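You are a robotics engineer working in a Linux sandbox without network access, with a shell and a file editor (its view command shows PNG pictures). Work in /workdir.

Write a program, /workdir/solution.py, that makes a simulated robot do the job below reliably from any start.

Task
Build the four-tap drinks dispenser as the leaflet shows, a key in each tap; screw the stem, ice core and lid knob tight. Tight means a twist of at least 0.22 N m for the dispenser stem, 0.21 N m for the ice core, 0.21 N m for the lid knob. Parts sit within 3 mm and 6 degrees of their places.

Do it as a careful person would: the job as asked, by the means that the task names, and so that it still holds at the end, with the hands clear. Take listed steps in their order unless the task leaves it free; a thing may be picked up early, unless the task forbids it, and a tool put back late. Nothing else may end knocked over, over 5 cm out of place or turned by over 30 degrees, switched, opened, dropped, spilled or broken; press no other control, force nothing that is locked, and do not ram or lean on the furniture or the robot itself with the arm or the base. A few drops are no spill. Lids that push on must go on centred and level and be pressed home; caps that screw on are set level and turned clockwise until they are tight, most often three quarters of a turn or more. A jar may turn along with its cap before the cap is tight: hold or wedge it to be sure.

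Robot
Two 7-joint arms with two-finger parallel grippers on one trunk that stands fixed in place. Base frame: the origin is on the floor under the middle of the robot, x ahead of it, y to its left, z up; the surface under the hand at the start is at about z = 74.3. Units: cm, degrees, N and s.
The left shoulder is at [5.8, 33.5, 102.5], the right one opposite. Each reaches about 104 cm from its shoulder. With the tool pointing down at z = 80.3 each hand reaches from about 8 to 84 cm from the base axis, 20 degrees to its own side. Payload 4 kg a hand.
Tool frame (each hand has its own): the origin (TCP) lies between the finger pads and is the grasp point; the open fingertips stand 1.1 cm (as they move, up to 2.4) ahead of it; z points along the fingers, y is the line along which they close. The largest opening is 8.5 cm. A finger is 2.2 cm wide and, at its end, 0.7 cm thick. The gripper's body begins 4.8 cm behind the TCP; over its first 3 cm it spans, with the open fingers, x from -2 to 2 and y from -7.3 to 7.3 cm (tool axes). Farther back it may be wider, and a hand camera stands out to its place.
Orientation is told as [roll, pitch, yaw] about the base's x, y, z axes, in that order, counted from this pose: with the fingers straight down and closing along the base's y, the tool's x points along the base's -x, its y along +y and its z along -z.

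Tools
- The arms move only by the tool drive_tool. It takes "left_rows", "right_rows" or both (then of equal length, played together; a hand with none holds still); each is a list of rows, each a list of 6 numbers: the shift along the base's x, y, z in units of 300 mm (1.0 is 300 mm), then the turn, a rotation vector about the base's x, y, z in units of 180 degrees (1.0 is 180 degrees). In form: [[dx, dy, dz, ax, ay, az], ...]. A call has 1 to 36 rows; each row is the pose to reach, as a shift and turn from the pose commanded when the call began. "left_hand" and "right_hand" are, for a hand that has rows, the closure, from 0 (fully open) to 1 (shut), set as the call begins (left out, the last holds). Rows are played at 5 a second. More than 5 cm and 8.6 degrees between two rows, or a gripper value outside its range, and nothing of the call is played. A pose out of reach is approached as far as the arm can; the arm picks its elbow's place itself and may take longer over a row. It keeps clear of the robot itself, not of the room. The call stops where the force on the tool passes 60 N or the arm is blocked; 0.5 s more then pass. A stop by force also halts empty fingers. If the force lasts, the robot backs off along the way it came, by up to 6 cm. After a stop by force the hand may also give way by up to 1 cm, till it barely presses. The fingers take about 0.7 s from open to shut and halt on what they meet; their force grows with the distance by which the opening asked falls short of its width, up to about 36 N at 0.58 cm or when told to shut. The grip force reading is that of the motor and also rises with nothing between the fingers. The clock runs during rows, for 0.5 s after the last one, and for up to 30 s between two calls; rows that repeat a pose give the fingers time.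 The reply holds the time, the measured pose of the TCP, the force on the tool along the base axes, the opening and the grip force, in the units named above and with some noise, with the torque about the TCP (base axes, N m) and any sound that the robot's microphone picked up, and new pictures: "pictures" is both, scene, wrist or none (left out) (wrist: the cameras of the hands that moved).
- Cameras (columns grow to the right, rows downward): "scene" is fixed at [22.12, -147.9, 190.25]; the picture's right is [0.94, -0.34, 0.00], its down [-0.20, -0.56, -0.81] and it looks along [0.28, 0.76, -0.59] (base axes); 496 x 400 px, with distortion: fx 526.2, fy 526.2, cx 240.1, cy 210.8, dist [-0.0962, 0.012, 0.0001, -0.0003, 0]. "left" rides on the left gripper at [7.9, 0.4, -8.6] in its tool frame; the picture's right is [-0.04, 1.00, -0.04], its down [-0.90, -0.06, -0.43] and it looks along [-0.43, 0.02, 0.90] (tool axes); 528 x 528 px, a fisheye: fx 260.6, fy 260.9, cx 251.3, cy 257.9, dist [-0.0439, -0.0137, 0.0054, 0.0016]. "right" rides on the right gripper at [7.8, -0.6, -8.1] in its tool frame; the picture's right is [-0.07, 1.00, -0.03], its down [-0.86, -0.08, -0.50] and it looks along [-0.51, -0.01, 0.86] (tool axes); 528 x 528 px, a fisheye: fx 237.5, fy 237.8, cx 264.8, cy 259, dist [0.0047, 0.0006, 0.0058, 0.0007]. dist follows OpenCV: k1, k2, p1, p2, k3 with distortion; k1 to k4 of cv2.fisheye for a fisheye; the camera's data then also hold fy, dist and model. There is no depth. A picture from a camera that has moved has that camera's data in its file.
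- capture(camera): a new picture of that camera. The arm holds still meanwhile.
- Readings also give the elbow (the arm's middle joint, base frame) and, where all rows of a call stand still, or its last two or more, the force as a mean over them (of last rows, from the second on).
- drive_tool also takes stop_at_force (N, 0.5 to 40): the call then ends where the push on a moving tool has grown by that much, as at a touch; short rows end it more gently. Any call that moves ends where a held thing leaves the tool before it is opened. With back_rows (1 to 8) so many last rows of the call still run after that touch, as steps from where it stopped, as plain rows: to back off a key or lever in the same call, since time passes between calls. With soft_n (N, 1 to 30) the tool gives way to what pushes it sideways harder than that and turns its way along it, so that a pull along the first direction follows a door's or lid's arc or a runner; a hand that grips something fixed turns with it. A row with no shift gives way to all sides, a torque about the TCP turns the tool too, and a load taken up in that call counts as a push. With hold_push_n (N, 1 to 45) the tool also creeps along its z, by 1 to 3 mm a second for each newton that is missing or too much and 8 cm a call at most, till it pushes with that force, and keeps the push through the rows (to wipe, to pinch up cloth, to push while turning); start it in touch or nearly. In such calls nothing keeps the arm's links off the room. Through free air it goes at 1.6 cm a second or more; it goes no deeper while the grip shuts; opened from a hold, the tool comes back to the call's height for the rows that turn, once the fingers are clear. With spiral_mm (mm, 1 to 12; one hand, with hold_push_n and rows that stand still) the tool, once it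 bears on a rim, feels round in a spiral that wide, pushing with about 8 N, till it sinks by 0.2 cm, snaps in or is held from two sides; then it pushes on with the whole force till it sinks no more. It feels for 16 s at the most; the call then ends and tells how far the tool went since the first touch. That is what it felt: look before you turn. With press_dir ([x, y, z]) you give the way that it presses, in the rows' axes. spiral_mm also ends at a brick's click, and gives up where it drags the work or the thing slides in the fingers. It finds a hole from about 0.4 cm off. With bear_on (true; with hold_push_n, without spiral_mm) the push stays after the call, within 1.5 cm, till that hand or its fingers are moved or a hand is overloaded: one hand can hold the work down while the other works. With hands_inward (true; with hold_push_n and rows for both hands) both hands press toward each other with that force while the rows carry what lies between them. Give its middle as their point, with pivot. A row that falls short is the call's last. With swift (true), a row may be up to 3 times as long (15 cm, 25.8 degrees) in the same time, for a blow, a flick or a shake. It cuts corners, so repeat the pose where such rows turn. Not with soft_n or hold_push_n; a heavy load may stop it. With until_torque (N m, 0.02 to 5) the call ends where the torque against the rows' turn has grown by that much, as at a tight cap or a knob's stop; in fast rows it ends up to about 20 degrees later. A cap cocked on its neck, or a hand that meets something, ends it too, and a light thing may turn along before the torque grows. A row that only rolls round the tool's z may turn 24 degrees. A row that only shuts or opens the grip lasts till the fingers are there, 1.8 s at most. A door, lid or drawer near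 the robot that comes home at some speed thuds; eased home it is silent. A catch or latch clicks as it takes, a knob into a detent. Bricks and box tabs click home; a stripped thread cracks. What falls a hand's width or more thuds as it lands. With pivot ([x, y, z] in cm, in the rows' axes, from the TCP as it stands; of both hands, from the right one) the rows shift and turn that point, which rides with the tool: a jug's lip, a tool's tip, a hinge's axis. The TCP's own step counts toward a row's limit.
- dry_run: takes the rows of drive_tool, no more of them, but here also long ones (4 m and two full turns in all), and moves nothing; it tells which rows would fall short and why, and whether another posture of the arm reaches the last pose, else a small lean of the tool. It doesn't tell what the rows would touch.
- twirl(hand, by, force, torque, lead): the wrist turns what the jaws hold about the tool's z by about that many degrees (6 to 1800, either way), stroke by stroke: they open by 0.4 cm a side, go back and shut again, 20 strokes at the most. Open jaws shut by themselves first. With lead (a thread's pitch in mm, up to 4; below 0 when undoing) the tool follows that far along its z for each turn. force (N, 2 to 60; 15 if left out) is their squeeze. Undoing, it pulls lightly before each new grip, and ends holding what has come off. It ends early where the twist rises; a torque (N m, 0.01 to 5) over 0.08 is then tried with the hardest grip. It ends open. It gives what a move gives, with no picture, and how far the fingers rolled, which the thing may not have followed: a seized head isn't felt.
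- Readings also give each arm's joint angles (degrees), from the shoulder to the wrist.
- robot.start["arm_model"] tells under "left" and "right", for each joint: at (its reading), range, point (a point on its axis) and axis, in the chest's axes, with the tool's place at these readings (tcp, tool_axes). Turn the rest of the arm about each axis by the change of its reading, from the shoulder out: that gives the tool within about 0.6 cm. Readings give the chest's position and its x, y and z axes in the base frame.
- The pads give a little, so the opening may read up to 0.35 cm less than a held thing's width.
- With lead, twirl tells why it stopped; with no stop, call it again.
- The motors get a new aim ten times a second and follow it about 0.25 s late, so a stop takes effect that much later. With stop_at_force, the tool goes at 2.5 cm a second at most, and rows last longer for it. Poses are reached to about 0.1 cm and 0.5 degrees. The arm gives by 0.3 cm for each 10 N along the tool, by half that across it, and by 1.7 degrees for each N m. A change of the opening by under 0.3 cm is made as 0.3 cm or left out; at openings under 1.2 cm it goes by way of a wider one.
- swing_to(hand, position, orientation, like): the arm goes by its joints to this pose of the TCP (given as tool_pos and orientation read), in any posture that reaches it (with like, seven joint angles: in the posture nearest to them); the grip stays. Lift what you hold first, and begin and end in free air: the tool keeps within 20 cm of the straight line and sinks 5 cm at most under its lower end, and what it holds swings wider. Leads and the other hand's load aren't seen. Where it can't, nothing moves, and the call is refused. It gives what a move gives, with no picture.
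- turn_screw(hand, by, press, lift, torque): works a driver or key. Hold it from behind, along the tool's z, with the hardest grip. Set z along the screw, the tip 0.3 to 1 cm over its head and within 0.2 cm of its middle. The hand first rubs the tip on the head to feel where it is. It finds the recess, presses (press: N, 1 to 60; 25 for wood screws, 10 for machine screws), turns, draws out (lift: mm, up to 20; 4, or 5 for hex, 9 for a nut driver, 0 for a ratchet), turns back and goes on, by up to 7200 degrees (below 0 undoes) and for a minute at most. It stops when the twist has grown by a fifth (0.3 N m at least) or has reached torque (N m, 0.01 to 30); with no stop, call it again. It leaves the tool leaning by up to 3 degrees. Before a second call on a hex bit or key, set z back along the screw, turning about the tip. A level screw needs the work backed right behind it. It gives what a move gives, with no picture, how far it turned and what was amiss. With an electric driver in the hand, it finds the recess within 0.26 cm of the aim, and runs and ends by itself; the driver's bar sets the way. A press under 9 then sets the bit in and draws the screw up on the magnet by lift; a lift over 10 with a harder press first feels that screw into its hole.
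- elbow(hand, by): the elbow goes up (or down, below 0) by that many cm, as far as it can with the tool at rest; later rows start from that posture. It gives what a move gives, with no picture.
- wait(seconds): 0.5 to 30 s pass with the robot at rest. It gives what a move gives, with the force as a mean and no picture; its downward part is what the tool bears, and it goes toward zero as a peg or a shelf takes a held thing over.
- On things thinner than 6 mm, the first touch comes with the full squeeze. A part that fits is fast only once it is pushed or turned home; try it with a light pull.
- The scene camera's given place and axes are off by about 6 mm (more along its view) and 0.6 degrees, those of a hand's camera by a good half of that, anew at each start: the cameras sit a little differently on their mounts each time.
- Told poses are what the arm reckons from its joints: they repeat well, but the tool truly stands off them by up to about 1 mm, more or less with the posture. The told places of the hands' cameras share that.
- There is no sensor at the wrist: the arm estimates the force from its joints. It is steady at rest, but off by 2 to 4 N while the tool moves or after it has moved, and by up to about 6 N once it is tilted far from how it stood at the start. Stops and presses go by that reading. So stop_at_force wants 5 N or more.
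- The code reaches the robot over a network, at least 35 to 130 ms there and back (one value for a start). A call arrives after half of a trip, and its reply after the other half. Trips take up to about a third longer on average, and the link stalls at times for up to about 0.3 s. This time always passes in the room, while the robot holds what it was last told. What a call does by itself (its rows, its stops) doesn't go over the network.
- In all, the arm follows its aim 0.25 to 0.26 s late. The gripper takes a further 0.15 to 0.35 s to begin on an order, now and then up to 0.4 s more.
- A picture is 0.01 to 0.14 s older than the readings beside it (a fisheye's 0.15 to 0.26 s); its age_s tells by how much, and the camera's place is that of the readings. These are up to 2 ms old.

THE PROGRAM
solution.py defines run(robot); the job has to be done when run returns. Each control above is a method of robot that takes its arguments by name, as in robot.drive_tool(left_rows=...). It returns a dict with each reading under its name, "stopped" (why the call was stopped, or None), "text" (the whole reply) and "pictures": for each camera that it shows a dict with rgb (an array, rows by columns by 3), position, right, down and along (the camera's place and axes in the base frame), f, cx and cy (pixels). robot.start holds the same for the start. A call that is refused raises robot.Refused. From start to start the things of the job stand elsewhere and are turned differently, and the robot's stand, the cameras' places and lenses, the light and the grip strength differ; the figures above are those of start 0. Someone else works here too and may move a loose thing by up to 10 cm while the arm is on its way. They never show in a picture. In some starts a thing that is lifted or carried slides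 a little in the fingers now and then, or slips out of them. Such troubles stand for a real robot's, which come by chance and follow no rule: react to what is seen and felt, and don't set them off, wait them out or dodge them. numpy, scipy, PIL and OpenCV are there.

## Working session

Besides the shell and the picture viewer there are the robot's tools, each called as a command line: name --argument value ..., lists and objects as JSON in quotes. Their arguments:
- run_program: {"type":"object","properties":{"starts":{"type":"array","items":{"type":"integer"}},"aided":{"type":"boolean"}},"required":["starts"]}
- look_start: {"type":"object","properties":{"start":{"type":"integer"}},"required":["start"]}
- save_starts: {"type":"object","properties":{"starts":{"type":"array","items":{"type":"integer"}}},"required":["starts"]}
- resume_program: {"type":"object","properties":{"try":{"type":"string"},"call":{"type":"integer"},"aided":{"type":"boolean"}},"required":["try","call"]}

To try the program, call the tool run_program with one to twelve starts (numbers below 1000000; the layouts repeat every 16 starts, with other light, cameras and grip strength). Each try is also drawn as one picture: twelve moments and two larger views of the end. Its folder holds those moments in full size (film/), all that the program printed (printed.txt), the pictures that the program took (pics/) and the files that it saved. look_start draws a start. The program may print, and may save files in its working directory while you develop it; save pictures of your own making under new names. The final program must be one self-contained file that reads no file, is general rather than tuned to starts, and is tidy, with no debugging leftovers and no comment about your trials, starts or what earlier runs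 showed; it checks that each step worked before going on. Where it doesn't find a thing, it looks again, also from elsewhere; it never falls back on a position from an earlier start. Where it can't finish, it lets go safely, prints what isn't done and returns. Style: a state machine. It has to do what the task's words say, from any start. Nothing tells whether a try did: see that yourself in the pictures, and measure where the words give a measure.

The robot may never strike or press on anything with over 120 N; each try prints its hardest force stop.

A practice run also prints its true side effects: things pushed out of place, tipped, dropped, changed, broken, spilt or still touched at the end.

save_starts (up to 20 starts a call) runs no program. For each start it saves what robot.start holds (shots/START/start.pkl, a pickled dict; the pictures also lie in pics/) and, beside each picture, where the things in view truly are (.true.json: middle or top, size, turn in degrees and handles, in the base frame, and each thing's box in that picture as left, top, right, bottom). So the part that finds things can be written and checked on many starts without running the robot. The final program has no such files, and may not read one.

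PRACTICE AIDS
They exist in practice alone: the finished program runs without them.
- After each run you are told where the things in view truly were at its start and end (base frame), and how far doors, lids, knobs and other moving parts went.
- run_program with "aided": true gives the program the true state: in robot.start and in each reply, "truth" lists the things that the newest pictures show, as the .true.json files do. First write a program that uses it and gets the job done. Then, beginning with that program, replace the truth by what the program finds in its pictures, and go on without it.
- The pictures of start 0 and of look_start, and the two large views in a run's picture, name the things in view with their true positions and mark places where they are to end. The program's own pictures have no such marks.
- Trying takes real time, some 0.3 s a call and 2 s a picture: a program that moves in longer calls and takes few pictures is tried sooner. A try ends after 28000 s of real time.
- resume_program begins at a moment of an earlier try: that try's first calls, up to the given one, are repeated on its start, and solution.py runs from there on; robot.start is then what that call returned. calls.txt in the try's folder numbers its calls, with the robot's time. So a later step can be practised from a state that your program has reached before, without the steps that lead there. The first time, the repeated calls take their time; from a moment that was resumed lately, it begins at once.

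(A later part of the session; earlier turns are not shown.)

```bash
cd /workdir/dev; cat src/50_find.py; cat src/40_fit.py
```

```text
# ---------------------------------------------------------------- finding things

MAP_LOW, MAP_HIGH, MAP_STEP = np.array([30.0, -96.0]), np.array([118.0, 80.0]), 0.16
PLACES = level_grid(MAP_LOW, MAP_HIGH, 2 * MAP_STEP, 0)
CELLS, LAYER = 320, 0.6
ROUGH_TABLE_HEIGHT = 74.3
LEAST_MATCH = 0.22
ROAMING = 10.0


def find_grid(views, z):
    """The drip grid, known by its crowd of dots."""
    dots = np.vstack([bright_dots(view, np.r_[view.eye[:2], z + DOT_HEIGHT], 22) for view in views])
    if len(dots) < 30:
        return None
    middle = dots[cKDTree(dots).query_ball_point(dots, 7.5, return_length=True).argmax()]
    crowd = dots[np.linalg.norm(dots - middle, axis=1) < 11]
    middle = np.percentile(crowd, (4, 96), axis=0).mean(0)
    grid = Thing("drip grid", frame(middle - DOT_HEIGHT * UP), 1.0)
    readings = [reading for view in best_views(grid, views, 4) if (reading := read_dots(view, grid, 2.5))]
    return max(readings, key=lambda reading: len(reading[1]))[0] if readings else None


def outline_spectra(guess):
    """The Fourier transforms of a thing's level edges as seen from above, by their layer."""
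    points, tangents = guess.shape.edges(guess.local(guess.middle + [0.1, 0.1, 200]))
    points, tangents = guess.point(points), tangents @ guess.pose[:3, :3].T
    across = (tangents[:, 0] - 1j * tangents[:, 1]) ** 2 / len(points)
    index = np.round((points - guess.middle)[:, :2] / MAP_STEP).astype(int)
    layers, spectra = np.round(points[:, 2] / LAYER).astype(int), {}
    for layer in np.unique(layers):
        outline = np.zeros((CELLS, CELLS), np.complex64)
        np.add.at(outline, tuple(index[layers == layer].T), across[layers == layer])
        spectra[layer] = fft.fft2(outline).conj()
    return spectra


class Overhead(dict):
    """The Fourier transforms of a view's edges on level layers round the point under the camera."""

    def __init__(self, view, z):
        super().__init__()
        corner = np.round((view.eye[:2] - MAP_LOW) / (2 * MAP_STEP)).astype(int) - CELLS // 4
        corner = np.clip(corner, 0, np.array(PLACES.shape[:2]) - CELLS // 2)
        low = PLACES[tuple(corner)]
        self.view, self.window = view, tuple(slice(c, c + CELLS // 2) for c in corner)
        self.plane = level_grid(low, low + (CELLS - 0.5) * MAP_STEP, MAP_STEP, 0)
        ground = self.plane[::2, ::2] + z * UP
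        clear = ndimage.uniform_filter(sample(view.clear_mask, view.project(ground)), 25)
        self.weight = clear ** 4 * np.exp(-((ground - view.eye)[..., :2] ** 2).sum(-1) / 17 ** 2)

    def __missing__(self, layer):
        view, pixels = self.view, self.view.project(self.plane + layer * LAYER * UP)
        directions = edge_directions(sample(view.smooth, pixels), view.grain)[1]
        self[layer] = fft.fft2((directions[..., 0] + 1j * directions[..., 1]) * sample(view.clear_mask, pixels))
        return self[layer]

    def votes(self, outline):
        """How well an outline shows at each place of the window."""
        response = fft.ifft2(sum(self[layer] * outline[layer] for layer in outline)).real
        return self.weight * cv2.dilate(response, np.ones((5, 5)))[::2, ::2]


def candidates(guesses, views, allowed, count, ways=1):
    """Guesses moved to the allowed places where their outlines show best, with so many of them to a place."""
    overheads, peaks, found = [Overhead(view, guesses[0].floor) for view in views], [], []
    weights = np.full(allowed.shape, 0.15, np.float32)
    for overhead in overheads:
        weights[overhead.window] += overhead.weight
    for guess in guesses:
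        outline, score = outline_spectra(guess), np.zeros_like(weights)
        for overhead in overheads:
            score[overhead.window] += overhead.votes(outline)
        score = cv2.blur(score / weights, (3, 3)) * allowed
        high = (score == cv2.dilate(score, np.ones((9, 9)))) & (score > 0.02)
        peaks += sorted(zip(score[high], PLACES[high], [guess] * high.sum()), key=lambda peak: -peak[0])[:count]
    for _, spot, guess in sorted(peaks, key=lambda peak: -peak[0]):
        if len(found) < count and sum(np.linalg.norm((other.middle - spot)[:2]) < 2 for other in found) < ways:
            found.append(guess.resting(spot + guess.floor * UP))
    return found


def off_colour(thing, view):
    """From 0 to 2: how unlike the thing's colour the picture is where the thing should be."""
    inner = thing.middle + 0.7 * (thing.point(thing.shape.skin) - thing.middle)
    tint = np.median(tints(sample(view.smooth, view.project(inner))), axis=0)
    return min(2.0, float((((tint - thing.shape.tint) / [0.25, 0.35, 0.6]) ** 2).sum()))


def confirm(thing, views, others=()):
    """The thing where its nearest views place it, each on its own, rated by edges and colour."""
    views = best_views(thing, views, 4)
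    if not views:
        return thing.moved(thing.pose)
    fits = [settle(thing, [view], 1.0, others) for view in views]
    best = max(fits, key=lambda fit: fit.match)
    found = thing.moved(frame(np.median([fit.at for fit in fits], axis=0), best.pose[:3, :3]))
    found.match = (sum(fit.match for fit in fits) / (len(fits) + 0.2)
                   - 0.1 * np.median([off_colour(fit, view) for fit, view in zip(fits, views)]))
    return found


def standing(kind, z, size):
    """A kind of thing standing on a level, turned in every way that makes a difference."""
    shape = SHAPES[kind]
    yaws = np.arange(0, 360 / shape.folds, shape.turns) if shape.folds else [0]
    return [Thing(kind, frame(z * UP, turn(UP * yaw)), size) for yaw in yaws]


def tumbled(kind, z, size):
    """The ways in which a kind of thing may have come to rest on a level, or on something low that stands there."""
    shape, guesses = SHAPES[kind], []
    for rise in (0, 1.5, 3.0):
        guesses += standing(kind, z + rise, size)
    for angle in shape.leans:
        count = 1 + int(min(5 * (shape.radius + shape.height), 60) * math.sin(math.radians(angle)))
        spins = np.arange(0, 90, 7.5) if shape.folds > 2 else [0]
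        for yaw, spin in product(np.linspace(0, 360, count, endpoint=False), spins):
            thing = Thing(kind, frame(rotation=turn(UP * yaw) @ turn([angle, 0, 0]) @ turn(UP * spin)), size)
            guesses += [thing.resting((z + rise) * UP) for rise in ((0, 1.5, 3.0) if shape.radius < 2.5 else (0,))]
    return guesses


class Table:
    """The table's top, known by its colour, and the leaflet that stands on it."""
    STEP, LEAFLET_AREA, LEAFLET_HEIGHT = 0.5, 100.0, 28.0

    def __init__(self, views, grid):
        self.z = grid.at[2]
        self.ground = level_grid(MAP_LOW, MAP_HIGH, self.STEP, self.z)
        middle = (np.abs(self.ground[..., 0] - grid.at[0]) < 12) & (np.abs(self.ground[..., 1]) < 35)
        votes, total = 0, 0.004
        for side in {view.side for view in views}:
            seen = [self._seen_in(view) for view in views if view.side == side]
            usual = np.median(np.vstack([tint[middle & (weight > 0.1)] for tint, weight in seen]), axis=0)
            for tint, weight in seen:
                votes += weight * (np.linalg.norm((tint - usual) * [1, 1, 0.15], axis=-1) < 0.11)
                total += weight
        self.bare = (votes / total).astype(np.float32)
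        labels, _ = ndimage.label(ndimage.binary_opening(self.bare > 0.5, iterations=3))
        top = (labels == np.bincount(labels[middle & (labels > 0)]).argmax()).astype(np.uint8)
        cv2.fillConvexPoly(top, cv2.convexHull(cv2.findNonZero(top)), 1)
        self.margins = ndimage.distance_transform_edt(np.pad(top, 1))[1:-1, 1:-1].astype(np.float32) * self.STEP

    def _seen_in(self, view):
        pixels = view.project(self.ground)
        return (tints(sample(cv2.blur(view.rgb, (3, 3)), pixels)),
                (sample(view.clear_mask, pixels) > 0.99) * unit(view.eye - self.ground)[..., 2] ** 6)

    def margin(self, points):
        """How far inside the table's edge the points lie."""
        return sample(self.margins, ((points[..., :2] - MAP_LOW) / self.STEP)[..., ::-1])

    def leaflet(self, things):
        """Pillars around whatever covers much of the table and is none of the things."""
        known = np.vstack([thing.pillars() for thing in things])
        covered = (self.bare < 0.3) & (self.margins > 0) & (room_at(self.ground, known) > 1.5)
        labels, _ = ndimage.label(ndimage.binary_opening(covered, iterations=4))
        large = (labels > 0) & (np.bincount(labels.ravel())[labels] * self.STEP ** 2 > self.LEAFLET_AREA)
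        points = self.ground[::6, ::6][ndimage.binary_erosion(large, iterations=3)[::6, ::6]]
        return points[:, [0, 1, 2, 2]] * [1, 1, 0, 1] + [0, 0, 2.5, self.LEAFLET_HEIGHT]


class Scene:
    """What stands where: loose parts, the parts built so far, and the things to leave alone."""
    LARGE = ("foot", "drip pan", "tap ring", "globe", "strainer", "lid", "key block")
    SMALL = ("stem", "ice core", "knob", "seal")

    def __init__(self, views, mounts):
        grid = find_grid(views, ROUGH_TABLE_HEIGHT)
        if grid is None:
            raise Setback("the drip grid was not found")
        grid = Thing(grid.kind, shifted(grid.pose, (ROUGH_TABLE_HEIGHT - grid.at[2]) * UP), 1.0)
        self.size, self.loose, self.built, self.fixtures, self.lost = 1.0, [grid], [], [], []
        self._calibrate(views, mounts)
        self.table, self.leaflet = Table(views, grid), np.zeros((0, 4))
        self._discover(self.LARGE, views, 3)
        self.leaflet = self.table.leaflet(self.things)
        for _ in range(2):
            self._calibrate(views, mounts)
        self.table.z = grid.at[2]
        self._discover(self.SMALL, views, 8)
        self._find_keys(views)
        if (seal := self.named("seal")) and seal.at[2] > self.table.z + 0.5:
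            self.fixtures.append(Thing("seal rest", frame([*seal.at[:2], self.table.z]), self.size))

    def _calibrate(self, views, mounts):
        sightings = [(thing, view, *marks) for thing in self.loose for view in views
                     if thing.shape.tint != GLASS and (marks := read_marks(view, thing))]
        self.size = calibrate(sightings, mounts, self.size)
        for thing in self.things:
            thing.size = self.size
            thing.pose = shifted(thing.pose, (self.loose[0].at[2] - thing.at[2]) * UP)

    def _discover(self, kinds, views, tries):
        """Add a standing thing of each of these kinds, where nothing else stands."""
        allowed, found = (self.table.margin(PLACES) > 1) & (room_at(PLACES, self.pillars()) > 0.8), []
        for kind in kinds:
            rises = [0, SHAPES["seal rest"].height] if kind == "seal" else [0]
            guesses = [guess for rise in rises for guess in standing(kind, self.table.z + rise * self.size, self.size)]
            found += [confirm(guess, views) for guess in candidates(guesses, views, allowed, tries)]
        self._adopt([thing for thing in found if thing.match > LEAST_MATCH])

    def _adopt(self, found):
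        """Add the best find of each kind, unless a better one of another kind has its place."""
        added = []
        for thing in sorted(found, key=lambda thing: -thing.match - 0.02 * thing.shape.radius):
            if all(other.kind != thing.kind and room_at(thing.middle, other.pillars()) > 1 for other in added):
                added.append(thing)
                (self.fixtures if thing.shape.tint == WOOD else self.loose).append(thing)

    def _find_keys(self, views):
        """Add the keys that stand in the key block."""
        block = self.named("key block")
        if block is None or not best_views(block, views, 1):
            return
        block.pose = settle(block, best_views(block, views, 4), 0.8).pose
        for slot in KEY_SLOTS:
            guesses = [key.moved(shifted(key.pose, block.point(slot))) for key in standing("key", 0, self.size)]
            showing = best_views(guesses[0], views, 4) or views
            key = settle(search(guesses, showing, shifts_within(0.3, 0.1), [block])[0], showing, 0.1, [block])
            if key.match > LEAST_MATCH:
                self.loose.append(key)

    @property
    def things(self):
        return self.built + self.loose + self.fixtures

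    @property
    def missing(self):
        """The kinds of which fewer things are known than the job has."""
        needed = Counter([part.kind for part in LEAFLET] + ["key block"])
        return set(needed - Counter(thing.kind for thing in self.things))

    def named(self, kind):
        return next((thing for thing in self.things if thing.kind == kind), None)

    def waiting(self, kind):
        return [thing for thing in self.loose if thing.kind == kind]

    def pillars(self, without=(), roaming=0.0):
        """Pillars around everything; those of loose parts wider by as much as someone may have moved them."""
        return np.vstack([self.leaflet] + [thing.pillars() + [0, 0, roaming * (thing in self.loose), 0]
                                           for thing in self.things if thing not in without]
                         + [thing.pillars() + [0, 0, ROAMING, 0] for thing in self.lost if roaming])

    def near(self, thing):
        """The things that may hide some of a thing."""
        return [other for other in self.things if other is not thing and (rise := other.top[2] - thing.floor) > 0.2
                and np.linalg.norm((thing.middle - other.middle)[:2]) < thing.radius + other.radius + rise]

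    def build(self, thing):
        self.loose.remove(thing)
        self.built.append(thing)

    def with_built(self, thing, pose):
        """The scene as it would be with a loose part built in at a pose."""
        scene = copy(self)
        scene.loose, scene.built = [other for other in self.loose if other is not thing], self.built + [thing.moved(pose)]
        return scene

    def lose(self, thing):
        """Note that a thing is no longer where it was. A key at the block casts doubt on all that stands there."""
        doubtful, block = [thing], self.named("key block")
        if thing.kind == "key" and block and room_at(thing.middle, block.pillars()) < 1:
            doubtful = [block] + [key for key in self.waiting("key") if room_at(key.middle, block.pillars()) < 1]
        self.lost += doubtful
        self.loose = [other for other in self.loose if other not in doubtful]
        self.fixtures = [other for other in self.fixtures if other not in doubtful]

    def review(self, views, without=()):
        """Lose the loose parts that these views should show well, and do not."""
        for thing in [thing for thing in self.loose if thing.kind != "key" and thing not in without]:
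            good = [view for view in best_views(thing, views, 3) if unit(view.eye - thing.middle)[2] > 0.6
                    and len(thing.edges(view, self.near(thing))[0]) > 0.7 * len(thing.edges(view)[0])]
            if good and max(settle(thing, [view], 0.6, self.near(thing)).match for view in good) < LEAST_MATCH:
                self.lose(thing)

    def strays(self, kind, views):
        """Rated fits of a kind of thing, however it has come to rest."""
        allowed, found = (self.table.margin(PLACES) > 1) & (room_at(PLACES, self.leaflet) > 0), []
        guesses = candidates(tumbled(kind, self.table.z, self.size), views, allowed, 18, ways=3)
        for guess in guesses + [thing for thing in self.lost if thing.kind == kind]:
            if len(showing := best_views(guess, views, 3)) > 1:
                thing = locate(guess, showing, self.near(guess))
                thing.match -= 0.1 * np.median([off_colour(thing, view) for view in showing])
                if lean(thing.pose) < (4 if thing.at[2] < self.table.z + 0.35 else 1.5):
                    thing.pose = uprighted(thing.pose, thing.middle)
                if (rise := thing.floor - self.table.z) > -0.6:
                    thing.pose = shifted(thing.pose, -rise * (rise < 0.35) * UP)
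                    found.append(thing)
        return found

    def regain(self, views):
        """Add the missing things that these views show."""
        if "key block" in self.missing:
            self._discover(["key block"], views, 3)
            self._find_keys(views)
        self._adopt([thing for kind in sorted(self.missing - {"key block"})
                     for thing in self.strays(kind, views) if thing.certain])


# ---------------------------------------------------------------- fitting shapes to pictures

@dataclass(eq=False)
class Thing:
    """A part at its true size, where it is believed to be."""
    kind: str
    pose: np.ndarray
    size: float
    match: float = 0.0

    @property
    def shape(self):
        return SHAPES[self.kind]

    @property
    def at(self):
        return self.pose[:3, 3]

    @property
    def middle(self):
        return self.point(UP * self.shape.height / 2)

    @property
    def top(self):
        return self.point(UP * self.shape.height)

    @property
    def floor(self):
        """The height of its lowest point."""
        return self.point(self.shape.skin)[:, 2].min()

    @property
    def radius(self):
        """How far it reaches from its middle, seen from above."""
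        return np.linalg.norm((self.point(self.shape.skin) - self.middle)[:, :2], axis=1).max()

    @property
    def certain(self):
        """Whether it matches the pictures too well to be something else."""
        return self.match > (0.3 if self.shape.tint == GLASS else 0.42)

    def point(self, local):
        return place(self.pose, np.asarray(local) * self.size)

    def local(self, points):
        return (points - self.at) @ self.pose[:3, :3] / self.size

    def moved(self, pose):
        return Thing(self.kind, pose, self.size)

    def resting(self, spot):
        """The thing as it is turned, resting on a level with its middle over a spot of that level."""
        return self.moved(shifted(self.pose, spot - np.r_[self.middle[:2], self.floor]))

    def pillars(self):
        """Upright pillars (x, y, radius, top) that together enclose the thing."""
        discs = self.shape.discs
        middles, radii = self.point(discs[:, :3]), discs[:, 6] * self.size
        rise = np.linalg.norm(discs[:, 3:6] @ self.pose[:2, :3].T, axis=1)
        pillars = np.unique(np.c_[middles[:, :2], radii, middles[:, 2] + radii * rise].round(2), axis=0)
        step = pillars[:, None] - pillars
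        encloses = (np.linalg.norm(step[..., :2], axis=-1) <= step[..., 2]) & (step[..., 3] >= 0)
        return pillars[encloses.sum(0) == 1]

    def edges(self, view, others=()):
        """The edge points that the view shows, and the picture's direction across each."""
        points, tangents = self.shape.edges(self.local(view.eye))
        points, tangents = self.point(points), tangents @ self.pose[:3, :3].T
        shown = view.sees(points)
        for other in others:
            shown &= ~other.shape.hides(other.local(points), other.local(view.eye))
        points = points[shown]
        along = unit(view.project(points + 0.01 * tangents[shown]) - view.project(points))
        return points, along[:, ::-1] * [1, -1]


def edge_support(view, points, across):
    """For each edge point, from -1 to 1: has the picture an edge of that direction there?"""
    doubled = np.stack([across[:, 0] ** 2 - across[:, 1] ** 2, 2 * across[:, 0] * across[:, 1]], -1)
    return (sample(view.directions, view.project(points)) * doubled).sum(-1)


def match(thing, views, others=()):
    support = np.concatenate([edge_support(view, *thing.edges(view, others)) for view in views])
    return float(support.sum() / (len(support) + 10))


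def shifts_within(reach, step, axes=np.eye(3)[:2]):
    steps = np.arange(-round(reach / step), round(reach / step) + 1) * step
    shifts = np.array(list(product(steps, repeat=len(axes)))) @ axes
    return shifts[np.linalg.norm(shifts, axis=1) <= reach + 1e-6]


def search(guesses, views, shifts, others=(), keep=1):
    """The guesses that match best, each moved by its best shift."""
    found = []
    for guess in guesses:
        total, count = np.zeros(len(shifts)), 10
        for view in views:
            points, across = guess.edges(view, others)
            thin = slice(None, None, len(points) // 150 + 1)
            total += edge_support(view, points[thin] + shifts[:, None], across[thin]).sum(1)
            count += len(points[thin])
        found.append(guess.moved(shifted(guess.pose, shifts[total.argmax()])))
        found[-1].match = total.max() / count
    return sorted(found, key=lambda thing: -thing.match)[:keep]


def pixel_slopes(view, points):
    """How each point's pixel moves with its place: an array of 2 x 3 matrices."""
    return np.stack([view.project(points + 0.01 * e) - view.project(points) for e in np.eye(3)], -1) / 0.01


def motions(points, pivot, axes=np.eye(3)):
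    """How points move per cm along, and per degree about, three axes: 3 x 6 matrices."""
    slides = np.broadcast_to(axes.T, (len(points), 3, 3))
    turns = np.stack([np.cross(axis, points - pivot) for axis in axes], -1)
    return np.concatenate([slides, np.radians(turns)], -1)


def edge_offsets(view, points, across, reach):
    """How many pixels off the nearest clear edge lies from each point, and how clear it is."""
    steps = np.arange(-2 * reach - 1, 2 * reach + 1.1, 0.5)
    line = view.project(points)[:, None] + steps[:, None] * across[:, None]
    along = (across[:, ::-1] * [1, -1])[:, None]
    profile = sum(sample(view.smooth, line + k * along) for k in (-1.2, 0, 1.2)) / 3
    slope = np.linalg.norm(profile[:, 2:] - profile[:, :-2], axis=-1)
    before, here, after = slope[:, :-2], slope[:, 1:-1], slope[:, 2:]
    clear = here ** 2 / (here ** 2 + (view.grain + 1.5) ** 2)
    appeal = clear * here ** 0.4 * np.exp(-0.5 * (steps[2:-2] / reach) ** 2) * ((here >= before) & (here > after))
    best = np.arange(len(points)), appeal.argmax(1)
    fine = 0.25 * (before - after)[best] / np.minimum((before + after - 2 * here)[best], -1e-6)
    return steps[2:-2][best[1]] + np.clip(fine, -0.25, 0.25), clear[best] * (appeal[best] > 0)


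def refine(thing, views, spread, others=(), axes=np.eye(3), pivot=None):
    """Move a thing onto the pictures' edges; spread tells how freely it may shift and turn."""
    pivot = thing.middle if pivot is None else pivot
    stiffness, moved = 1 / np.maximum(spread, 1e-4) ** 2, np.zeros(6)
    for reach in (2.0, 1.5, 1.0, 1.0):
        normal, pull = np.diag(stiffness), -stiffness * moved
        for view in views:
            points, across = thing.edges(view, others)
            if len(points):
                offset, clear = edge_offsets(view, points, across, reach)
                rows = np.einsum("ni,nij,njk->nk", across, pixel_slopes(view, points), motions(points, pivot, axes))
                weight = clear / (1 + (offset / (0.6 * reach)) ** 2) ** 2
                normal, pull = normal + (rows.T * weight) @ rows, pull + (rows.T * weight) @ offset
        step = np.linalg.solve(normal, pull)
        moved += step
        thing = thing.moved(shifted(turned(thing.pose, step[3:] @ axes, pivot), step[:3] @ axes))
        pivot = pivot + step[:3] @ axes
    thing.match = match(thing, views, others)
    return thing


def settle(thing, views, reach, others=()):
    """The best fit of a resting thing within a level distance of where it is believed to be."""
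    step = 1.3 * min(np.linalg.norm(view.eye - thing.middle) / view.focal[0] for view in views)
    turns = thing.shape.turns * np.array([0, -0.5, 0.5]) if thing.shape.folds else [0]
    guesses = [thing.moved(turned(thing.pose, UP * angle)) for angle in turns]
    found = search(guesses, views, shifts_within(reach, step), others)[0]
    return refine(found, views, np.array([0.3, 0.3, 0, 0, 0, 3]), others)


def locate(thing, views, others=()):
    """The best fit, in several views at once, of a thing that may also be higher, lower or tipped."""
    found = search([thing], views, shifts_within(1.05, 0.15, np.eye(3)), others)[0]
    for _ in range(2):
        found = refine(found, views, np.array([0.5, 0.5, 0.5, 6, 6, 6]), others)
    return found


def refit_held(thing, view, pivot, play):
    """A held thing as it was, unless the view shows that it has slid down or swung about the pivot.

    The play tells how far it can do so, along and about: the pads, the closing line, the vertical.
    """
    closing, play = view.tool[:3, 1], np.array(play, float)
    axes = np.array([unit(np.cross(closing, UP)), closing, UP])
    shares = np.array(list(product(*[np.linspace(-1, 1, 25) if free else [0] for free in play])))
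    shares = shares[shares[:, 2] < 0.2]
    slides, swings = (shares * play)[:, :3] @ axes, (shares * play)[:, 3:] @ axes
    points, across = thing.edges(view)
    tried = pivot + slides[:, None] + (points - pivot) @ turn(-swings)
    best = np.argmax(edge_support(view, tried, across).mean(1) - 0.06 * np.linalg.norm(shares, axis=1))
    found = thing.moved(shifted(turned(thing.pose, swings[best], pivot), slides[best]))
    found = refine(found, [view], play / 10, (), axes, pivot + slides[best])
    doubt = min(0.01 + 0.3 * np.linalg.norm(shares[best]), 0.07)
    return found if found.match > match(thing, [view]) + doubt else thing


def best_views(thing, views, count):
    """The nearest views that show nearly all of a thing."""
    skin = thing.point(thing.shape.skin[::3])
    showing = [view for view in views if view.sees(skin).mean() > 0.85]
    return sorted(showing, key=lambda view: np.linalg.norm(view.eye - thing.middle))[:count]
```

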